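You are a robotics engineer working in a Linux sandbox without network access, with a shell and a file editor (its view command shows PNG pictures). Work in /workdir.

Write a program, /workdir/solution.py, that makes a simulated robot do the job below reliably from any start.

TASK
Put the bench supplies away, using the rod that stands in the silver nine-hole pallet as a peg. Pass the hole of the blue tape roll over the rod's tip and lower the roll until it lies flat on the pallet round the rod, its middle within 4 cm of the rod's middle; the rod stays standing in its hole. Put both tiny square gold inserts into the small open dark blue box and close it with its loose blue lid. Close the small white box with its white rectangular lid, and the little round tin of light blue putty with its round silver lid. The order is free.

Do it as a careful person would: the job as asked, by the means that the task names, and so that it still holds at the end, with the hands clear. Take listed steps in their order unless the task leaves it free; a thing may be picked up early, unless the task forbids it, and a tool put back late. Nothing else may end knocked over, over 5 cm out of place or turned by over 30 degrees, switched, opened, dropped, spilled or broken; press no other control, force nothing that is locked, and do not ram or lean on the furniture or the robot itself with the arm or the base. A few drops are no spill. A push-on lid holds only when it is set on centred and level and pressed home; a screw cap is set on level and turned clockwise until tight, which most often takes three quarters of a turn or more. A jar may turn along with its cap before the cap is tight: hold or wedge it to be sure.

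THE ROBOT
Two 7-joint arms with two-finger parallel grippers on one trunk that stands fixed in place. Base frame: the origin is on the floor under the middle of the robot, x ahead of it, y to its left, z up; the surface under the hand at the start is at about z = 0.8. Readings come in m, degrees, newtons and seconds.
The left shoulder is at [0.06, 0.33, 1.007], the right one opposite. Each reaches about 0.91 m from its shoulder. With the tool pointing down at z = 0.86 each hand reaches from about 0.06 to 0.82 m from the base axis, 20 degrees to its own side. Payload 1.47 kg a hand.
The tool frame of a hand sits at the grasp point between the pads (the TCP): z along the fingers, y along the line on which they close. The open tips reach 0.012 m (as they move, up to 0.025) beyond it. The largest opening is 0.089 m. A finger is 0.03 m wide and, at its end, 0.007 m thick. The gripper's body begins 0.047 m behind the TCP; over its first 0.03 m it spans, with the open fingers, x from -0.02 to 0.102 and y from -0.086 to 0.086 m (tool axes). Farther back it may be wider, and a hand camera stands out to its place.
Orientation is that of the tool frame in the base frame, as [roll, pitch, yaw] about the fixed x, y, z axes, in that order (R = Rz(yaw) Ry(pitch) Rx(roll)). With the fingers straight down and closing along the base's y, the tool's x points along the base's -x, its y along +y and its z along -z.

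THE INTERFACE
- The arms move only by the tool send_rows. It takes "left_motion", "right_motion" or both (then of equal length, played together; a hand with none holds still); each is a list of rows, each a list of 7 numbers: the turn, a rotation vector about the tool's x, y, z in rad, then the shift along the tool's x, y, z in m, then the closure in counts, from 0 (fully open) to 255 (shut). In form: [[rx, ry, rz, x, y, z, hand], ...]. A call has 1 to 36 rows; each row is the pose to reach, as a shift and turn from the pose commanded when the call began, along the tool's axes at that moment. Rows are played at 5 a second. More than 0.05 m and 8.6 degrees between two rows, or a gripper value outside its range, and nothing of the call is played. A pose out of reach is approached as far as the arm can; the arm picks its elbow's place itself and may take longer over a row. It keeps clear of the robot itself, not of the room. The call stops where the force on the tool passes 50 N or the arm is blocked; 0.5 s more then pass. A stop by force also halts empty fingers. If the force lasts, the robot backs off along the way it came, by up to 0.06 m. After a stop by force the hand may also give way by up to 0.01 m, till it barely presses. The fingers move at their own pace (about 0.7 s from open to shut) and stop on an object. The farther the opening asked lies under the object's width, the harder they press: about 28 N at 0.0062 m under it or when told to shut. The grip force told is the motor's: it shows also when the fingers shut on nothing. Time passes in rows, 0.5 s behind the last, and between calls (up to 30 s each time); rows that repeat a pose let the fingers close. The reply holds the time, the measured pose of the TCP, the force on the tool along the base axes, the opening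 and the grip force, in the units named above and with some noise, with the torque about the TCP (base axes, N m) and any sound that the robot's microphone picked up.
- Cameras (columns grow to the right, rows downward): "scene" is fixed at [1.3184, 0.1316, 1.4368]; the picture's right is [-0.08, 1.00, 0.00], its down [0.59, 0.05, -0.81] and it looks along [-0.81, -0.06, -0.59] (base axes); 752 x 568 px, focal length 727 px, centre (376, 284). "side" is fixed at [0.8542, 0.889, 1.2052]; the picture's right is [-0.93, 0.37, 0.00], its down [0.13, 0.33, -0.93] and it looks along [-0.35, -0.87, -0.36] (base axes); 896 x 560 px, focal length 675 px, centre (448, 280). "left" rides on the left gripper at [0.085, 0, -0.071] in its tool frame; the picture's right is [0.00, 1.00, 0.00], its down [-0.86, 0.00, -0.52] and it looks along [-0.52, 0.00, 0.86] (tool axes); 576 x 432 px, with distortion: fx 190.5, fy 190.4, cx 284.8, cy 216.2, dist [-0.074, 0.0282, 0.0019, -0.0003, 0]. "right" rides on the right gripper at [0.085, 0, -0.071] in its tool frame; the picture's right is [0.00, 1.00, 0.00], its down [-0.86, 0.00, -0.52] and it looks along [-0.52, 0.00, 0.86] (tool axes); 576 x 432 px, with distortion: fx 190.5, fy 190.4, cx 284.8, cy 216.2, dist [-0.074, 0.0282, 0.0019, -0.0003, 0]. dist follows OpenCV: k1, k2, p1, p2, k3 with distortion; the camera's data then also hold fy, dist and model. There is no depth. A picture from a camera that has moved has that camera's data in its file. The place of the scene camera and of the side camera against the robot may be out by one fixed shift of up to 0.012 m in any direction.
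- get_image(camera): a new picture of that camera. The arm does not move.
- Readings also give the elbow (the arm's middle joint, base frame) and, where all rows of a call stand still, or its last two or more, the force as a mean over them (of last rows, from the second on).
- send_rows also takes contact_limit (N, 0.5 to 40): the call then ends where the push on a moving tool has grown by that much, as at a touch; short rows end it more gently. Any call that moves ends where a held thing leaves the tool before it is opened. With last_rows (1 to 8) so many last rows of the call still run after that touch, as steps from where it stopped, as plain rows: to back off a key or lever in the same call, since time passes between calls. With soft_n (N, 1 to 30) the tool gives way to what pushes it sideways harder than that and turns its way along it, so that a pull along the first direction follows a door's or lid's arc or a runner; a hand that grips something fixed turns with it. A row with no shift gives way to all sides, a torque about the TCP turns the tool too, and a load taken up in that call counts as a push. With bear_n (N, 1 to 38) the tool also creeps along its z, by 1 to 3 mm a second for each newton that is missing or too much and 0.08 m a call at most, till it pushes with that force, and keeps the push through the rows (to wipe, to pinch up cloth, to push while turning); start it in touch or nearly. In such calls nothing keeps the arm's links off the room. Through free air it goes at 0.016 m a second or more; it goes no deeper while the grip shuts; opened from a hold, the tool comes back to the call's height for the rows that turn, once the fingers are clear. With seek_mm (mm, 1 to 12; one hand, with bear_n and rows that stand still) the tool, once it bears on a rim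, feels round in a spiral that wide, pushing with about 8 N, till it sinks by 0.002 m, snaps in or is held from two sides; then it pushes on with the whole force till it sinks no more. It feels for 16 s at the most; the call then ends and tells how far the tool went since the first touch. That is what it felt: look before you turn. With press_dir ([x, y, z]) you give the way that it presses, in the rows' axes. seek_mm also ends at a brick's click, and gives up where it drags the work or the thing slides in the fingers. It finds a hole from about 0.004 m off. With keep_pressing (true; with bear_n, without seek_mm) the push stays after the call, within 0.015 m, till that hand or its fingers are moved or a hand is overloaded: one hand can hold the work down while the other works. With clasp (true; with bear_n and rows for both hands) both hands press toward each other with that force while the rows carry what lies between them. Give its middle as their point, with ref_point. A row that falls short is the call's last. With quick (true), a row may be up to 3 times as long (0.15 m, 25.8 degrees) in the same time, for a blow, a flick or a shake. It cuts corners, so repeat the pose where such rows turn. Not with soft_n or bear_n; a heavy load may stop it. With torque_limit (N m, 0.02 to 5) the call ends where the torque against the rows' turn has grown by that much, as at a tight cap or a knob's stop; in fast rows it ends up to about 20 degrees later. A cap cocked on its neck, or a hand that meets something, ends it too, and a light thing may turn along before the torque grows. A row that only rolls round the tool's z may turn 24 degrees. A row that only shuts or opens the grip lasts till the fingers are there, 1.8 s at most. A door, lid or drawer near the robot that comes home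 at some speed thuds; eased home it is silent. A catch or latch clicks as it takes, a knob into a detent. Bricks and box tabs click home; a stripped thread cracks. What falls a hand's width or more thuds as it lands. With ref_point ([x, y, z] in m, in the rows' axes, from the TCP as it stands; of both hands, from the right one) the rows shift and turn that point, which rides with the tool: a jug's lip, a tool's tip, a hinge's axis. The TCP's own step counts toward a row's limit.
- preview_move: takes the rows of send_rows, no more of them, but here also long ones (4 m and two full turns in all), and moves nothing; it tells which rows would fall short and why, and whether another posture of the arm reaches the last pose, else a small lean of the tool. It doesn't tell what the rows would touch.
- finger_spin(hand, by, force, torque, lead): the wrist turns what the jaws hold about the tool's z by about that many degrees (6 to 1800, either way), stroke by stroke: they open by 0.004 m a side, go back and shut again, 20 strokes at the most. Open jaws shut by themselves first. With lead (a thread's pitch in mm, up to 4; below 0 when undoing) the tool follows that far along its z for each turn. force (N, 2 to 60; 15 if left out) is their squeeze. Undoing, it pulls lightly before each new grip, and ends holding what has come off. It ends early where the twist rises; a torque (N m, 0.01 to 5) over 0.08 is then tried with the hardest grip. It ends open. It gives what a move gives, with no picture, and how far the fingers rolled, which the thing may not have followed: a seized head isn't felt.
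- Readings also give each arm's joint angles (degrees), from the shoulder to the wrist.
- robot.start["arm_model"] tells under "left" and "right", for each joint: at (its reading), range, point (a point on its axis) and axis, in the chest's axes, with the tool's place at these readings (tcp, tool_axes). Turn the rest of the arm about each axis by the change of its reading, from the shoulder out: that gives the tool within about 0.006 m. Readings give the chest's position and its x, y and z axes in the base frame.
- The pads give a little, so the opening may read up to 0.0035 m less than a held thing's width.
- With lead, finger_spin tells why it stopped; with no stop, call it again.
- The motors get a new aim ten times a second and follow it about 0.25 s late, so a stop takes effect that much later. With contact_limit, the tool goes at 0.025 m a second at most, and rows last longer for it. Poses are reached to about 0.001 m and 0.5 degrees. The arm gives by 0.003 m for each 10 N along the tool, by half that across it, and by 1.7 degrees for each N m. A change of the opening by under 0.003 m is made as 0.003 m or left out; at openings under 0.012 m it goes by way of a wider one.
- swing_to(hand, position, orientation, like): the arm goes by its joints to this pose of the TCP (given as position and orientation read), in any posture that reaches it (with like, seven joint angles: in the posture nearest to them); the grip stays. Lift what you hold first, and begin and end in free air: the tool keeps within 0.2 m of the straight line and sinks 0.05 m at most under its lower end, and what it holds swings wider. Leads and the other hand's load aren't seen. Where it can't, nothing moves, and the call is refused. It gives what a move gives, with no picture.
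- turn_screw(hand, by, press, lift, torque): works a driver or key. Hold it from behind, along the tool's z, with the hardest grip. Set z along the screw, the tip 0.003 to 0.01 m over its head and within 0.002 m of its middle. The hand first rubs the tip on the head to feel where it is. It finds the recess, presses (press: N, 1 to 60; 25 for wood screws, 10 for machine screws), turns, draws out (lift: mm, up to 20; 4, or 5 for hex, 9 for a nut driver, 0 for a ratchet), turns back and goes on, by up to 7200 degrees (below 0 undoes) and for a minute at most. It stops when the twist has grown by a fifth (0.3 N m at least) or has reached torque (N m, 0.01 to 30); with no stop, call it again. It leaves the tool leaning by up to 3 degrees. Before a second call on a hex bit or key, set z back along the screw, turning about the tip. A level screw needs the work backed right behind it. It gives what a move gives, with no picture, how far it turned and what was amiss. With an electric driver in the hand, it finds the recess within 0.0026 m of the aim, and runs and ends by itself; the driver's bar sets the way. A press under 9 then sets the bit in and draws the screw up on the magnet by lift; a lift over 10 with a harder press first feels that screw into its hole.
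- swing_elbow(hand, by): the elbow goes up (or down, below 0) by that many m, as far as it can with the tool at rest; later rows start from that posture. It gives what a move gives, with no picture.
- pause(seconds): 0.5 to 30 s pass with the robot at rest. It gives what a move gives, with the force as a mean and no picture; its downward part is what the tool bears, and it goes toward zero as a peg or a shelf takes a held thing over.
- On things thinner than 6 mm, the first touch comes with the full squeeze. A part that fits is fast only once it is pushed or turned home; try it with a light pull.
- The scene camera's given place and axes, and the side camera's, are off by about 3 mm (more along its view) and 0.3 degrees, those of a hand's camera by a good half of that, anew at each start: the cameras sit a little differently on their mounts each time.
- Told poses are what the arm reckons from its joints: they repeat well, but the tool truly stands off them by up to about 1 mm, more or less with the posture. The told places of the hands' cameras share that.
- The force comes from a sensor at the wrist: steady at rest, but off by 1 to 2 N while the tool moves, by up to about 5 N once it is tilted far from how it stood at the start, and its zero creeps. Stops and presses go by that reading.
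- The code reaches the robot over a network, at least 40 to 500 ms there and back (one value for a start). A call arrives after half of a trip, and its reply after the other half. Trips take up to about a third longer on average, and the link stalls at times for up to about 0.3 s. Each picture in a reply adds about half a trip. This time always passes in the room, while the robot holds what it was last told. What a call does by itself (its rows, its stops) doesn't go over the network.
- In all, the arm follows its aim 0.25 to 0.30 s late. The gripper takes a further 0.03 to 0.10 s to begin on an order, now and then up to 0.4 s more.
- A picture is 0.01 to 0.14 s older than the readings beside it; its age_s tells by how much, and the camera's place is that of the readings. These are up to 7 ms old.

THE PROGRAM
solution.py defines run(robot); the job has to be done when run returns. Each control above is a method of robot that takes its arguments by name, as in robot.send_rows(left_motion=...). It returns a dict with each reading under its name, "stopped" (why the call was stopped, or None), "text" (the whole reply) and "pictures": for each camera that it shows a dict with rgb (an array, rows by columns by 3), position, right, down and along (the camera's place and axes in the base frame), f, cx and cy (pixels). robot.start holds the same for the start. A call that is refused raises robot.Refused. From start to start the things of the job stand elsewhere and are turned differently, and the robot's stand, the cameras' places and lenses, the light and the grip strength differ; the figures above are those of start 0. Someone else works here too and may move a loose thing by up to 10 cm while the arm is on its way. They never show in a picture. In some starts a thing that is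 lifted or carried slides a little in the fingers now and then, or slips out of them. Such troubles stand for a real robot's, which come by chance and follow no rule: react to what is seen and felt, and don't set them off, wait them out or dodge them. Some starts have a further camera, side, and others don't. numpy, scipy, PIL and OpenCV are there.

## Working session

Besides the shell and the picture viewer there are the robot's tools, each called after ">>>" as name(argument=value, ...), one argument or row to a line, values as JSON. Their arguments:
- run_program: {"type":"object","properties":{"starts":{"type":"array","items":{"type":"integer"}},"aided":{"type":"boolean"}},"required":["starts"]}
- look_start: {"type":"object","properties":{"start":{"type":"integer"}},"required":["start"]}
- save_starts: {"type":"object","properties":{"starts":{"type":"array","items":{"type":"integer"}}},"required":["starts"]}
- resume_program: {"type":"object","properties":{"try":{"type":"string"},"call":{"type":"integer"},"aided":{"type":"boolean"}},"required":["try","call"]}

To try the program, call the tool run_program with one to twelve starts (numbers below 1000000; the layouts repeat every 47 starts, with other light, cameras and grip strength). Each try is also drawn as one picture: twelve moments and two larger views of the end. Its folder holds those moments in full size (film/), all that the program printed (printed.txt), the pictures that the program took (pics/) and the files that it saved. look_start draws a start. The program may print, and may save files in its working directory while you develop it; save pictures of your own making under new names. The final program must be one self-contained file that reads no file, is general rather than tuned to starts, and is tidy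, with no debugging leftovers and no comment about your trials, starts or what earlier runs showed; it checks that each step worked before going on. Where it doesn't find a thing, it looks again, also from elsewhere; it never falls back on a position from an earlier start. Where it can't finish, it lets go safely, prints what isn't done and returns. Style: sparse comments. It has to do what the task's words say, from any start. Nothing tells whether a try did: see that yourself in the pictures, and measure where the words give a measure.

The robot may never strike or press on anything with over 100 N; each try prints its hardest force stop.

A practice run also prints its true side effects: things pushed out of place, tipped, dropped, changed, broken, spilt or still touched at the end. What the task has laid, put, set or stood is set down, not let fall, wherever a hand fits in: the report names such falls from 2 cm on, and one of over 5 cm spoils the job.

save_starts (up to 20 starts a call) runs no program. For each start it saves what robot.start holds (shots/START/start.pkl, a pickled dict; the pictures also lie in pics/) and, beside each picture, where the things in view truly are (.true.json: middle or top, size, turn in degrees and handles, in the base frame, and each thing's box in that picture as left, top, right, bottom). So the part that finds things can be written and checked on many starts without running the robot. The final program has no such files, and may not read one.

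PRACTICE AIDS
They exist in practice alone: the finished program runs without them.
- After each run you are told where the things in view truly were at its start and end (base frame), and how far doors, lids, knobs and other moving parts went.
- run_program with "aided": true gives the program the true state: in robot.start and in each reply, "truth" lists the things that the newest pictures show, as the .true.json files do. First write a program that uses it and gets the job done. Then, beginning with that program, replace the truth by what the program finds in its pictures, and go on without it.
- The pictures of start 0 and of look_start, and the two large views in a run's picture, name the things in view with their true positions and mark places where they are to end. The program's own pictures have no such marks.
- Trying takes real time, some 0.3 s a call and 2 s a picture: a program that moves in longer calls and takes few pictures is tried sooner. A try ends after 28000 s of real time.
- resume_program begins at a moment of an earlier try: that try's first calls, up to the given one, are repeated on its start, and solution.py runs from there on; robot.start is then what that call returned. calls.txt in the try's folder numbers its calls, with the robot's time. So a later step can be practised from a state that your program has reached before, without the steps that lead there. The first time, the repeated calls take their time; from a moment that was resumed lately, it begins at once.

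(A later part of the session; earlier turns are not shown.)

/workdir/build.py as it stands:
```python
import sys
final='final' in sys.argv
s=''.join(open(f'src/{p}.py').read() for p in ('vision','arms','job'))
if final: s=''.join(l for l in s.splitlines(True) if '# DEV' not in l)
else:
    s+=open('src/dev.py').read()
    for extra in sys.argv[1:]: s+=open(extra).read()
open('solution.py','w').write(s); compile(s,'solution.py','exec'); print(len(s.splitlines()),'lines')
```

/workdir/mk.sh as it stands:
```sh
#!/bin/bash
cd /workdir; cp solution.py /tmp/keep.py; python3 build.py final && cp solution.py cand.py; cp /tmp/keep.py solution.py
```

>>> run_program(
  starts=[96,98,100,104,105,107,109,110],
  aided=true,
)

```text
start 96: the program ran to its end; ended at 651 s after 384 calls; force stops 0; side effects: none; picture: runs/040_start96/film.png
truly, at the start (base frame, m): masking tape middle [0.757, 0.09, 0.812], turned 16.0 degrees; aluminium rod pallet middle [0.766, -0.182, 0.833], turned -173.0 degrees; square carbide insert middle [0.77, 0.235, 0.802], turned 97.0 degrees; insert box middle [0.634, 0.088, 0.823], turned -67.0 degrees; square carbide insert middle [0.674, -0.035, 0.802], turned 23.0 degrees; label box middle [0.603, -0.038, 0.822], turned -149.0 degrees; putty tin middle [0.58, -0.228, 0.806], turned -163.0 degrees; label box lid middle [0.47, 0.13, 0.806], turned 180.0 degrees; putty tin lid middle [0.47, 0.0, 0.803], turned 180.0 degrees; insert box lid middle [0.47, 0.26, 0.806], turned 180.0 degrees; ruby tipped master pin middle [0.48, -0.43, 0.852], turned 180.0 degrees; master pin stand middle [0.48, -0.43, 0.82], turned 180.0 degrees; felt oiling block middle [0.49, 0.45, 0.812], turned -165.0 degrees
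truly, at the end (base frame, m): masking tape middle [0.792, -0.146, 0.877], turned 1.0 degrees; aluminium rod pallet middle [0.766, -0.182, 0.833], turned -173.0 degrees; square carbide insert middle [0.619, 0.086, 0.804], turned -67.0 degrees; insert box middle [0.635, 0.086, 0.823], turned -67.0 degrees; label box middle [0.604, -0.039, 0.822], turned -149.0 degrees; putty tin middle [0.582, -0.228, 0.806], turned -163.0 degrees; ruby tipped master pin middle [0.48, -0.43, 0.852], turned 180.0 degrees; master pin stand middle [0.48, -0.43, 0.82], turned 180.0 degrees; machine hatch door middle [0.49, -0.596, 1.366], slid to 0.0 (shut 0.0, open 0.37); felt oiling block middle [0.49, 0.45, 0.812], turned -165.0 degrees; putty tin lid middle [0.582, -0.228, 0.81], turned 154.0 degrees; insert box lid middle [0.635, 0.086, 0.843], turned 113.0 degrees; measuring spindle middle [0.45, -0.77, 1.124], turned to 0.0 degrees (shut 0.0, open 360.0)
truly, parts that move: machine hatch door slides from 0 (shut) to 370 (open) mm: 0 at the start, 0 to 0 on the way, 0 at the end; measuring spindle turns from 0 (shut) to 360 (open) degrees: 0 at the start, 0 to 0 on the way, 0 at the end; station power selector turns from 0 (shut) to 60 (open) degrees: 60 at the start, 60 to 60 on the way, 60 at the end
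white lid: it slipped from the fingers
tin lid: it slipped from the fingers
first insert: it slipped from the fingers
second insert: it slipped from the fingers
blue lid: it slipped from the fingers
tape roll: it slipped from the fingers
LEFT set()

start 98: the program ran to its end; ended at 555 s after 352 calls; force stops 0; side effects: none; picture: runs/040_start98/film.png
truly, at the start (base frame, m): masking tape middle [0.756, -0.19, 0.812], turned 75.0 degrees; aluminium rod pallet middle [0.584, -0.435, 0.833], turned -178.0 degrees; square carbide insert middle [0.765, 0.128, 0.802], turned -61.0 degrees; insert box middle [0.587, 0.286, 0.823], turned 67.0 degrees; square carbide insert middle [0.734, 0.277, 0.802], turned -113.0 degrees; label box middle [0.565, 0.201, 0.822], turned -172.0 degrees; putty tin middle [0.623, 0.065, 0.806], turned 93.0 degrees; insert box lid middle [0.42, 0.245, 0.806], turned -180.0 degrees; label box lid middle [0.42, 0.115, 0.806], turned -180.0 degrees; putty tin lid middle [0.42, -0.015, 0.803], turned 180.0 degrees; felt oiling block middle [0.44, 0.45, 0.812], turned -165.0 degrees
truly, at the end (base frame, m): masking tape middle [0.603, -0.382, 0.877], turned 19.0 degrees; aluminium rod pallet middle [0.584, -0.435, 0.833], turned -178.0 degrees; square carbide insert middle [0.578, 0.286, 0.808], turned -39.0 degrees; insert box middle [0.586, 0.286, 0.823], turned 68.0 degrees; square carbide insert middle [0.592, 0.287, 0.804], turned 98.0 degrees; label box middle [0.562, 0.198, 0.822], turned -172.0 degrees; putty tin middle [0.624, 0.067, 0.806], turned 92.0 degrees; ruby tipped master pin middle [0.43, -0.43, 0.852], turned -180.0 degrees; carbide rod blank middle [0.62, -0.392, 0.894], turned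 -178.0 degrees; master pin stand middle [0.43, -0.43, 0.82], turned -180.0 degrees; insert box lid middle [0.586, 0.286, 0.843], turned -112.0 degrees; machine hatch door middle [0.44, -0.595, 1.366], slid to 0.0 (shut 0.0, open 0.37); felt oiling block middle [0.44, 0.45, 0.812], turned -165.0 degrees; label box lid middle [0.562, 0.198, 0.84], turned -172.0 degrees; rubber stamp middle [0.45, 0.6, 0.839], turned -100.0 degrees; chuck jaw middle [0.4, -0.757, 1.145], slid to -0.0 (shut 0.0, open 0.003)
truly, parts that move: machine hatch door slides from 0 (shut) to 370 (open) mm: 0 at the start, 0 to 0 on the way, 0 at the end; chuck jaw slides from 0 (shut) to 3 (open) mm: -0 at the start, -0 to -0 on the way, -0 at the end; demagnetiser lid turns from 0 (shut) to 105 (open) degrees: -0 at the start, -0 to -0 on the way, -0 at the end; spare key turns from 0 (shut) to 360 (open) degrees: 0 at the start, 0 to 0 on the way, 0 at the end; log-in key turns from 0 (shut) to 90 (open) degrees: 90 at the start, 90 to 90 on the way, 90 at the end; measure start button slides from 0 (shut) to 3 (open) mm: -0 at the start, -0 to -0 on the way, -0 at the end
white lid: it slipped from the fingers
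tin lid: it slipped from the fingers
first insert: it slipped from the fingers
second insert: it slipped from the fingers
blue lid: it slipped from the fingers
tape roll: it slipped from the fingers
LEFT set()

start 100: the program ran to its end; ended at 530 s after 354 calls; force stops 0; side effects: none; picture: runs/040_start100/film.png
truly, at the start (base frame, m): masking tape middle [0.675, -0.289, 0.812], turned -80.0 degrees; aluminium rod pallet middle [0.486, -0.206, 0.833], turned -165.0 degrees; square carbide insert middle [0.794, 0.061, 0.802], turned 38.0 degrees; insert box middle [0.635, 0.107, 0.823], turned 115.0 degrees; square carbide insert middle [0.769, 0.122, 0.802], turned -8.0 degrees; label box middle [0.696, 0.179, 0.822], turned -157.0 degrees; putty tin middle [0.801, -0.008, 0.806], turned -59.0 degrees; carbide rod blank middle [0.511, -0.156, 0.894], turned -165.0 degrees; insert box lid middle [0.47, 0.218, 0.806], turned 180.0 degrees; label box lid middle [0.47, 0.088, 0.806], turned 180.0 degrees; putty tin lid middle [0.47, -0.042, 0.803], turned 180.0 degrees; felt oiling block middle [0.49, 0.45, 0.812], turned -165.0 degrees; ruby tipped master pin middle [0.48, -0.43, 0.852], turned 180.0 degrees; master pin stand middle [0.48, -0.43, 0.82], turned 180.0 degrees
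truly, at the end (base frame, m): masking tape middle [0.498, -0.161, 0.877], turned -45.0 degrees; aluminium rod pallet middle [0.486, -0.206, 0.833], turned -165.0 degrees; square carbide insert middle [0.626, 0.097, 0.808], turned -90.0 degrees; insert box middle [0.636, 0.107, 0.823], turned 116.0 degrees; square carbide insert middle [0.638, 0.099, 0.808], turned -154.0 degrees; label box middle [0.698, 0.178, 0.822], turned -157.0 degrees; putty tin middle [0.802, -0.009, 0.806], turned -59.0 degrees; carbide rod blank middle [0.511, -0.156, 0.894], turned -165.0 degrees; ruby tipped master pin middle [0.48, -0.43, 0.852], turned 180.0 degrees; master pin stand middle [0.48, -0.43, 0.82], turned 180.0 degrees; machine hatch door middle [0.49, -0.596, 1.366], slid to 0.0 (shut 0.0, open 0.37); felt oiling block middle [0.49, 0.45, 0.812], turned -165.0 degrees; rubber stamp middle [0.5, 0.6, 0.839], turned -100.0 degrees; insert box lid middle [0.636, 0.107, 0.843], turned 116.0 degrees; label box lid middle [0.698, 0.178, 0.84], turned -157.0 degrees
truly, parts that move: machine hatch door slides from 0 (shut) to 370 (open) mm: 0 at the start, 0 to 0 on the way, 0 at the end; station power selector turns from 0 (shut) to 60 (open) degrees: 60 at the start, 60 to 60 on the way, 60 at the end
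white lid: it slipped from the fingers
tin lid: it slipped from the fingers
first insert: it slipped from the fingers
second insert: it slipped from the fingers
blue lid: it slipped from the fingers
tape roll: it slipped from the fingers
LEFT set()

start 104: the program ran to its end; ended at 539 s after 298 calls; force stops 0; side effects: masking tape was dropped, not set down; picture: runs/040_start104/film.png
truly, at the start (base frame, m): masking tape middle [0.515, -0.443, 0.812], turned 25.0 degrees; aluminium rod pallet middle [0.245, -0.64, 0.833], turned -15.0 degrees; square carbide insert middle [0.759, -0.474, 0.802], turned -149.0 degrees; insert box middle [0.564, -0.269, 0.823], turned 63.0 degrees; square carbide insert middle [0.612, -0.38, 0.802], turned 125.0 degrees; label box middle [0.677, -0.366, 0.822], turned 48.0 degrees; putty tin middle [0.441, -0.359, 0.806], turned -94.0 degrees; insert box lid middle [0.528, -0.136, 0.806], turned 135.0 degrees; felt oiling block middle [0.629, -0.064, 0.812], turned 150.0 degrees; label box lid middle [0.436, -0.228, 0.806], turned 135.0 degrees; rubber stamp middle [0.742, 0.035, 0.839], turned -145.0 degrees; putty tin lid middle [0.344, -0.32, 0.803], turned 135.0 degrees; carbide rod blank middle [0.198, -0.67, 0.894], turned -15.0 degrees; steel setting block middle [0.634, -0.613, 0.811], turned 135.0 degrees
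truly, at the end (base frame, m): masking tape middle [0.207, -0.663, 0.877], turned -52.0 degrees; aluminium rod pallet middle [0.245, -0.64, 0.833], turned -15.0 degrees; square carbide insert middle [0.567, -0.278, 0.808], turned -58.0 degrees; insert box middle [0.561, -0.269, 0.823], turned 69.0 degrees; label box middle [0.678, -0.366, 0.822], turned 49.0 degrees; putty tin middle [0.443, -0.358, 0.806], turned -94.0 degrees; putty tin lid middle [0.443, -0.358, 0.81], turned 75.0 degrees; insert box lid middle [0.561, -0.269, 0.843], turned 69.0 degrees; label box lid middle [0.678, -0.366, 0.84], turned 49.0 degrees
truly, parts that move: station power selector turns from 0 (shut) to 60 (open) degrees: 60 at the start, 60 to 60 on the way, 60 at the end; demagnetiser lid turns from 0 (shut) to 105 (open) degrees: -0 at the start, -0 to -0 on the way, -0 at the end; ink pad lid turns from 0 (shut) to 180 (open) degrees: 180 at the start, 180 to 180 on the way, 180 at the end
white lid: it slipped from the fingers
tin lid: it slipped from the fingers
first insert: it slipped from the fingers
second insert: it slipped from the fingers
second insert: the second insert is not to be seen
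blue lid: it slipped from the fingers
tape roll: it slipped from the fingers
LEFT set()

start 105: the program ran to its end; ended at 674 s after 353 calls; force stops 0; side effects: none; picture: runs/040_start105/film.png
truly, at the start (base frame, m): masking tape middle [0.698, -0.109, 0.812], turned 33.0 degrees; aluminium rod pallet middle [0.741, -0.311, 0.833], turned -85.0 degrees; square carbide insert middle [0.797, 0.299, 0.802], turned -17.0 degrees; insert box middle [0.695, 0.134, 0.823], turned -80.0 degrees; square carbide insert middle [0.712, 0.201, 0.802], turned -146.0 degrees; label box middle [0.538, 0.133, 0.822], turned -19.0 degrees; putty tin middle [0.472, -0.068, 0.806], turned 50.0 degrees; putty tin lid middle [0.42, -0.088, 0.803], turned 180.0 degrees; label box lid middle [0.42, 0.042, 0.806], turned 180.0 degrees; insert box lid middle [0.42, 0.172, 0.806], turned 180.0 degrees; ruby tipped master pin middle [0.43, -0.38, 0.852], turned 180.0 degrees; master pin stand middle [0.43, -0.38, 0.82], turned 180.0 degrees; felt oiling block middle [0.44, 0.5, 0.812], turned -165.0 degrees; carbide rod blank middle [0.696, -0.278, 0.894], turned -85.0 degrees
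truly, at the end (base frame, m): masking tape middle [0.691, -0.296, 0.877], turned -28.0 degrees; aluminium rod pallet middle [0.741, -0.311, 0.833], turned -85.0 degrees; square carbide insert middle [0.696, 0.121, 0.807], turned 100.0 degrees; insert box middle [0.682, 0.123, 0.823], turned -82.0 degrees; square carbide insert middle [0.691, 0.131, 0.804], turned -169.0 degrees; label box middle [0.54, 0.132, 0.822], turned -19.0 degrees; putty tin middle [0.474, -0.067, 0.806], turned 48.0 degrees; ruby tipped master pin middle [0.43, -0.38, 0.852], turned 180.0 degrees; machine hatch door middle [0.44, -0.546, 1.366], slid to 0.0 (shut 0.0, open 0.37); master pin stand middle [0.43, -0.38, 0.82], turned 180.0 degrees; felt oiling block middle [0.44, 0.5, 0.812], turned -165.0 degrees; carbide rod blank middle [0.696, -0.278, 0.894], turned -85.0 degrees; label box lid middle [0.54, 0.132, 0.84], turned 161.0 degrees; measuring spindle middle [0.4, -0.72, 1.124], turned to 0.0 degrees (shut 0.0, open 360.0); putty tin lid middle [0.474, -0.067, 0.81], turned 174.0 degrees; insert box lid middle [0.682, 0.123, 0.843], turned -82.0 degrees
truly, parts that move: machine hatch door slides from 0 (shut) to 370 (open) mm: 0 at the start, 0 to 0 on the way, 0 at the end; measuring spindle turns from 0 (shut) to 360 (open) degrees: 0 at the start, 0 to 0 on the way, 0 at the end; spare key turns from 0 (shut) to 360 (open) degrees: 0 at the start, 0 to 0 on the way, 0 at the end; log-in key turns from 0 (shut) to 90 (open) degrees: 90 at the start, 90 to 90 on the way, 90 at the end; station power selector turns from 0 (shut) to 60 (open) degrees: 60 at the start, 60 to 60 on the way, 60 at the end; demagnetiser lid turns from 0 (shut) to 105 (open) degrees: -0 at the start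, -0 to -0 on the way, -0 at the end; measure start button slides from 0 (shut) to 3 (open) mm: -0 at the start, -0 to -0 on the way, -0 at the end; machine emergency stop slides from 0 (shut) to 6 (open) mm: 0 at the start, 0 to 0 on the way, 0 at the end
white lid: it slipped from the fingers
tin lid: it slipped from the fingers
first insert: it slipped from the fingers
first insert: the first insert is not to be seen
second insert: it slipped from the fingers
blue lid: it slipped from the fingers
tape roll: it slipped from the fingers
LEFT set()

start 107: the program ran to its end; ended at 667 s after 404 calls; force stops 0; side effects: masking tape was dropped, not set down; picture: runs/040_start107/film.png
truly, at the start (base frame, m): masking tape middle [0.663, -0.193, 0.812], turned 143.0 degrees; aluminium rod pallet middle [0.685, -0.39, 0.833], turned -153.0 degrees; square carbide insert middle [0.559, 0.056, 0.802], turned 158.0 degrees; insert box middle [0.632, 0.162, 0.823], turned 63.0 degrees; square carbide insert middle [0.754, 0.07, 0.802], turned 165.0 degrees; label box middle [0.684, 0.083, 0.822], turned 53.0 degrees; putty tin middle [0.497, -0.121, 0.806], turned -48.0 degrees; putty tin lid middle [0.386, -0.08, 0.803], turned 180.0 degrees; insert box lid middle [0.386, 0.18, 0.806], turned 180.0 degrees; ruby tipped master pin middle [0.43, -0.43, 0.852], turned 180.0 degrees; label box lid middle [0.386, 0.05, 0.806], turned 180.0 degrees; master pin stand middle [0.43, -0.43, 0.82], turned 180.0 degrees; carbide rod blank middle [0.699, -0.335, 0.894], turned -153.0 degrees; felt oiling block middle [0.44, 0.45, 0.812], turned -165.0 degrees
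truly, at the end (base frame, m): masking tape middle [0.681, -0.336, 0.877], turned 122.0 degrees; aluminium rod pallet middle [0.685, -0.39, 0.833], turned -153.0 degrees; square carbide insert middle [0.626, 0.17, 0.804], turned 151.0 degrees; insert box middle [0.628, 0.161, 0.823], turned 62.0 degrees; square carbide insert middle [0.626, 0.155, 0.804], turned 63.0 degrees; label box middle [0.684, 0.082, 0.822], turned 51.0 degrees; putty tin middle [0.498, -0.12, 0.806], turned -48.0 degrees; ruby tipped master pin middle [0.43, -0.43, 0.852], turned 180.0 degrees; master pin stand middle [0.43, -0.43, 0.82], turned 180.0 degrees; felt oiling block middle [0.44, 0.45, 0.812], turned -165.0 degrees; machine hatch door middle [0.44, -0.596, 1.366], slid to 0.0 (shut 0.0, open 0.37); carbide rod blank middle [0.699, -0.336, 0.894], turned -154.0 degrees; putty tin lid middle [0.498, -0.12, 0.81], turned 158.0 degrees; insert box lid middle [0.628, 0.161, 0.843], turned -117.0 degrees; rubber stamp middle [0.45, 0.6, 0.839], turned -100.0 degrees; chuck jaw middle [0.4, -0.757, 1.145], slid to -0.0 (shut 0.0, open 0.003)
truly, parts that move: machine hatch door slides from 0 (shut) to 370 (open) mm: 0 at the start, 0 to 0 on the way, 0 at the end; chuck jaw slides from 0 (shut) to 3 (open) mm: -0 at the start, -0 to -0 on the way, -0 at the end; spare key turns from 0 (shut) to 360 (open) degrees: 0 at the start, 0 to 0 on the way, 0 at the end; measuring spindle turns from 0 (shut) to 360 (open) degrees: 0 at the start, 0 to 0 on the way, 0 at the end; log-in key turns from 0 (shut) to 90 (open) degrees: 90 at the start, 90 to 90 on the way, 90 at the end; measure start button slides from 0 (shut) to 3 (open) mm: -0 at the start, -0 to -0 on the way, -0 at the end
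white lid: it slipped from the fingers
tin lid: it slipped from the fingers
first insert: it slipped from the fingers
second insert: it slipped from the fingers
blue lid: it slipped from the fingers
tape roll: it slipped from the fingers
LEFT set()

start 109: the program ran to its end; ended at 653 s after 392 calls; force stops 0; side effects: none; picture: runs/040_start109/film.png
truly, at the start (base frame, m): masking tape middle [0.601, -0.106, 0.812], turned 87.0 degrees; aluminium rod pallet middle [0.748, -0.395, 0.833], turned -61.0 degrees; square carbide insert middle [0.797, 0.112, 0.802], turned -3.0 degrees; insert box middle [0.665, 0.22, 0.823], turned 119.0 degrees; square carbide insert middle [0.736, 0.225, 0.802], turned -90.0 degrees; label box middle [0.51, 0.029, 0.822], turned 38.0 degrees; putty tin middle [0.484, -0.199, 0.806], turned 112.0 degrees; putty tin lid middle [0.42, -0.131, 0.803], turned 180.0 degrees; label box lid middle [0.42, -0.001, 0.806], turned 180.0 degrees; insert box lid middle [0.42, 0.129, 0.806], turned 180.0 degrees; ruby tipped master pin middle [0.43, -0.43, 0.852], turned 180.0 degrees; master pin stand middle [0.43, -0.43, 0.82], turned 180.0 degrees; felt oiling block middle [0.44, 0.45, 0.812], turned -165.0 degrees
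truly, at the end (base frame, m): masking tape middle [0.705, -0.368, 0.877], turned -86.0 degrees; aluminium rod pallet middle [0.748, -0.395, 0.833], turned -61.0 degrees; square carbide insert middle [0.662, 0.225, 0.804], turned 118.0 degrees; insert box middle [0.663, 0.221, 0.823], turned 118.0 degrees; square carbide insert middle [0.661, 0.228, 0.809], turned -62.0 degrees; label box middle [0.512, 0.03, 0.822], turned 38.0 degrees; putty tin middle [0.488, -0.198, 0.806], turned 111.0 degrees; ruby tipped master pin middle [0.43, -0.43, 0.852], turned 180.0 degrees; master pin stand middle [0.43, -0.43, 0.82], turned 180.0 degrees; machine hatch door middle [0.44, -0.596, 1.366], slid to 0.0 (shut 0.0, open 0.37); felt oiling block middle [0.44, 0.45, 0.812], turned -165.0 degrees; putty tin lid middle [0.488, -0.198, 0.81], turned -175.0 degrees; carbide rod blank middle [0.693, -0.383, 0.894], turned -61.0 degrees; insert box lid middle [0.663, 0.221, 0.843], turned 119.0 degrees; rubber stamp middle [0.45, 0.6, 0.839], turned -100.0 degrees; label box lid middle [0.512, 0.03, 0.84], turned -142.0 degrees
truly, parts that move: machine hatch door slides from 0 (shut) to 370 (open) mm: 0 at the start, 0 to 0 on the way, 0 at the end; station power selector turns from 0 (shut) to 60 (open) degrees: 60 at the start, 60 to 60 on the way, 60 at the end; ink pad lid turns from 0 (shut) to 180 (open) degrees: 180 at the start, 180 to 180 on the way, 180 at the end; mode switch turns from 0 (shut) to 60 (open) degrees: 0 at the start, 0 to 0 on the way, 0 at the end; spare key turns from 0 (shut) to 360 (open) degrees: 0 at the start, 0 to 0 on the way, 0 at the end; measure start button slides from 0 (shut) to 3 (open) mm: -0 at the start, -0 to -0 on the way, -0 at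 the end; log-in key turns from 0 (shut) to 90 (open) degrees: 90 at the start, 90 to 90 on the way, 90 at the end
white lid: it slipped from the fingers
tin lid: it slipped from the fingers
first insert: it slipped from the fingers
second insert: it slipped from the fingers
second insert: the second insert is not to be seen
blue lid: it slipped from the fingers
tape roll: it slipped from the fingers
LEFT set()

start 110: the program ran to its end; ended at 532 s after 340 calls; force stops 0; side effects: none; picture: runs/040_start110/film.png
truly, at the start (base frame, m): masking tape middle [0.716, 0.054, 0.812], turned 71.0 degrees; aluminium rod pallet middle [0.721, -0.173, 0.833], turned -160.0 degrees; square carbide insert middle [0.806, 0.294, 0.802], turned 126.0 degrees; insert box middle [0.69, 0.328, 0.823], turned 97.0 degrees; square carbide insert middle [0.76, 0.168, 0.802], turned 36.0 degrees; label box middle [0.666, 0.204, 0.822], turned -104.0 degrees; putty tin middle [0.516, 0.099, 0.806], turned -99.0 degrees; insert box lid middle [0.42, 0.293, 0.806], turned -180.0 degrees; label box lid middle [0.42, 0.163, 0.806], turned -180.0 degrees; putty tin lid middle [0.42, 0.033, 0.803], turned 180.0 degrees; felt oiling block middle [0.44, 0.5, 0.812], turned -165.0 degrees; ruby tipped master pin middle [0.43, -0.38, 0.852], turned -180.0 degrees; carbide rod blank middle [0.741, -0.121, 0.894], turned -160.0 degrees; master pin stand middle [0.43, -0.38, 0.82], turned -180.0 degrees
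truly, at the end (base frame, m): masking tape middle [0.728, -0.127, 0.877], turned 45.0 degrees; aluminium rod pallet middle [0.721, -0.173, 0.833], turned -160.0 degrees; square carbide insert middle [0.675, 0.328, 0.808], turned 38.0 degrees; insert box middle [0.687, 0.328, 0.823], turned 98.0 degrees; square carbide insert middle [0.682, 0.321, 0.808], turned -142.0 degrees; label box middle [0.668, 0.204, 0.822], turned -104.0 degrees; putty tin middle [0.517, 0.098, 0.806], turned -100.0 degrees; ruby tipped master pin middle [0.43, -0.38, 0.852], turned -180.0 degrees; machine hatch door middle [0.44, -0.545, 1.366], slid to 0.0 (shut 0.0, open 0.37); master pin stand middle [0.43, -0.38, 0.82], turned -180.0 degrees; felt oiling block middle [0.44, 0.5, 0.812], turned -165.0 degrees; insert box lid middle [0.687, 0.328, 0.843], turned -82.0 degrees; label box lid middle [0.668, 0.204, 0.84], turned -104.0 degrees; putty tin lid middle [0.517, 0.098, 0.81], turned -154.0 degrees; rubber stamp middle [0.45, 0.65, 0.839], turned -100.0 degrees
truly, parts that move: machine hatch door slides from 0 (shut) to 370 (open) mm: 0 at the start, 0 to 0 on the way, 0 at the end; station power selector turns from 0 (shut) to 60 (open) degrees: 60 at the start, 60 to 60 on the way, 60 at the end; demagnetiser lid turns from 0 (shut) to 105 (open) degrees: -0 at the start, -0 to -0 on the way, -0 at the end; reset button slides from 0 (shut) to 4 (open) mm: -0 at the start, -0 to -0 on the way, -0 at the end; demag button slides from 0 (shut) to 4 (open) mm: -0 at the start, -0 to -0 on the way, -0 at the end; stop button slides from 0 (shut) to 4 (open) mm: -0 at the start, -0 to -0 on the way, -0 at the end
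white lid: it slipped from the fingers
tin lid: it slipped from the fingers
first insert: it slipped from the fingers
second insert: it slipped from the fingers
second insert: the second insert is not to be seen
blue lid: it slipped from the fingers
tape roll: it slipped from the fingers
LEFT set()
```

```bash
cd /workdir; for s in 104 107; do echo == $s; grep -E "insert|gold|tape|INJECT row" runs/040_start$s/notes.txt | grep -v -E "survey|grasp" | cut -c1-130 | tail -19; done; ./mk.sh; cp cand.py solution.py; awk 'length>100' solution.py | wc -l; grep -c -E "DEV|note\(" solution.py; python3 -m pyflakes solution.py 2>&1 | head; diff final_v2.py solution.py | grep -c '^[<>]'; md5sum solution.py; cp solution.py final_v3.py; rm -rf src_v3; cp -r src src_v3; ls -d runs/*_start* | sed 's/.*start//' | sort -n | uniq | awk '$1>=188' | tr '\n' ' '
```

```text
== 104
146 278.0 PRINT first insert: it slipped from the fingers
159 295.5 refound first insert [.6041 -.3490 .8024] 0 1.000
159 295.5 INJECT truth first insert [.6030 -.3500 .8020] tilt 0 err .0016
176 323.5 insert .0003 [-.0001 .0001 .0257] .9966
181 329.7 gold .2750 True
181 329.7 DONE first insert
191 347.2 INJECT row 14 of 15 first
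193 353.3 PRINT second insert: it slipped from the fingers
206 371.1 INJECT truth second insert [.5490 -.2650 .8040] tilt 0 err None
206 371.1 PRINT second insert: the second insert is not to be seen
210 377.4 gold .3825 False
210 377.4 DONE second insert
220 394.6 INJECT row 10 of 12 first
267 477.1 rod pallet 0.87 7mm; tape roll 0.98 2mm; white lid 0.63 1mm; tin lid 0.87 3mm; blue lid 1.00 1mm; rod 0.00 3mm MISSING
278 499.2 INJECT row 18 of 19 first
280 506.2 PRINT tape roll: it slipped from the fingers
293 526.1 refound tape roll [.2091 -.6630 .8777] 1 .9986
293 526.1 INJECT truth tape roll [.2070 -.6630 .8770] tilt 1 err .0022
296 534.0 DONE tape roll
== 107
233 390.0 INJECT row 4 of 10 first
235 393.4 PRINT second insert: it slipped from the fingers
248 408.6 refound second insert [.7109 .0985 .8024] 0 .9982
248 408.6 INJECT truth second insert [.6290 .1700 .8040] tilt 0 err .1087
265 436.2 insert .0010 [.0002 .0002 .0275] .9331
270 441.5 gold .2525 True
270 441.5 DONE second insert
280 456.8 INJECT row 11 of 12 first
328 538.9 rod pallet 0.76 6mm; tape roll 0.96 2mm; white lid 0.85 2mm; tin lid 0.97 3mm; blue lid 0.96 3mm; rod 0.00 1mm MISSING
338 556.2 INJECT row 12 of 13 first
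340 561.4 PRINT tape roll: it slipped from the fingers
353 577.6 refound tape roll [.6707 -.3169 .8764] 8 .9497
353 577.6 INJECT truth tape roll [.6710 -.3160 .8770] tilt 9 err .0011
358 591.5 set down tape roll [.5668 -.2758 .8340 -35.0 -7.8] -41.2
375 617.8 refound tape roll [.5903 -.2388 .8125] 0 .9690
375 617.8 INJECT truth tape roll [.5910 -.2380 .8120] tilt 0 err .0012
381 628.8 rod pallet 0.82 4mm; white lid 0.85 2mm; tin lid 0.72 1mm; blue lid 0.96 3mm; tape roll 0.98 1mm; rod 0.00 2mm MISSING
397 658.2 tape .0001 pallet .7762
402 663.9 DONE tape roll
1674 lines
0
0
python3.13: No module named pyflakes
68
fd48f78474d30e0e1febf129be02091e  solution.py
188 189 191 193 195 197 200 202 205 207 211 214 
```

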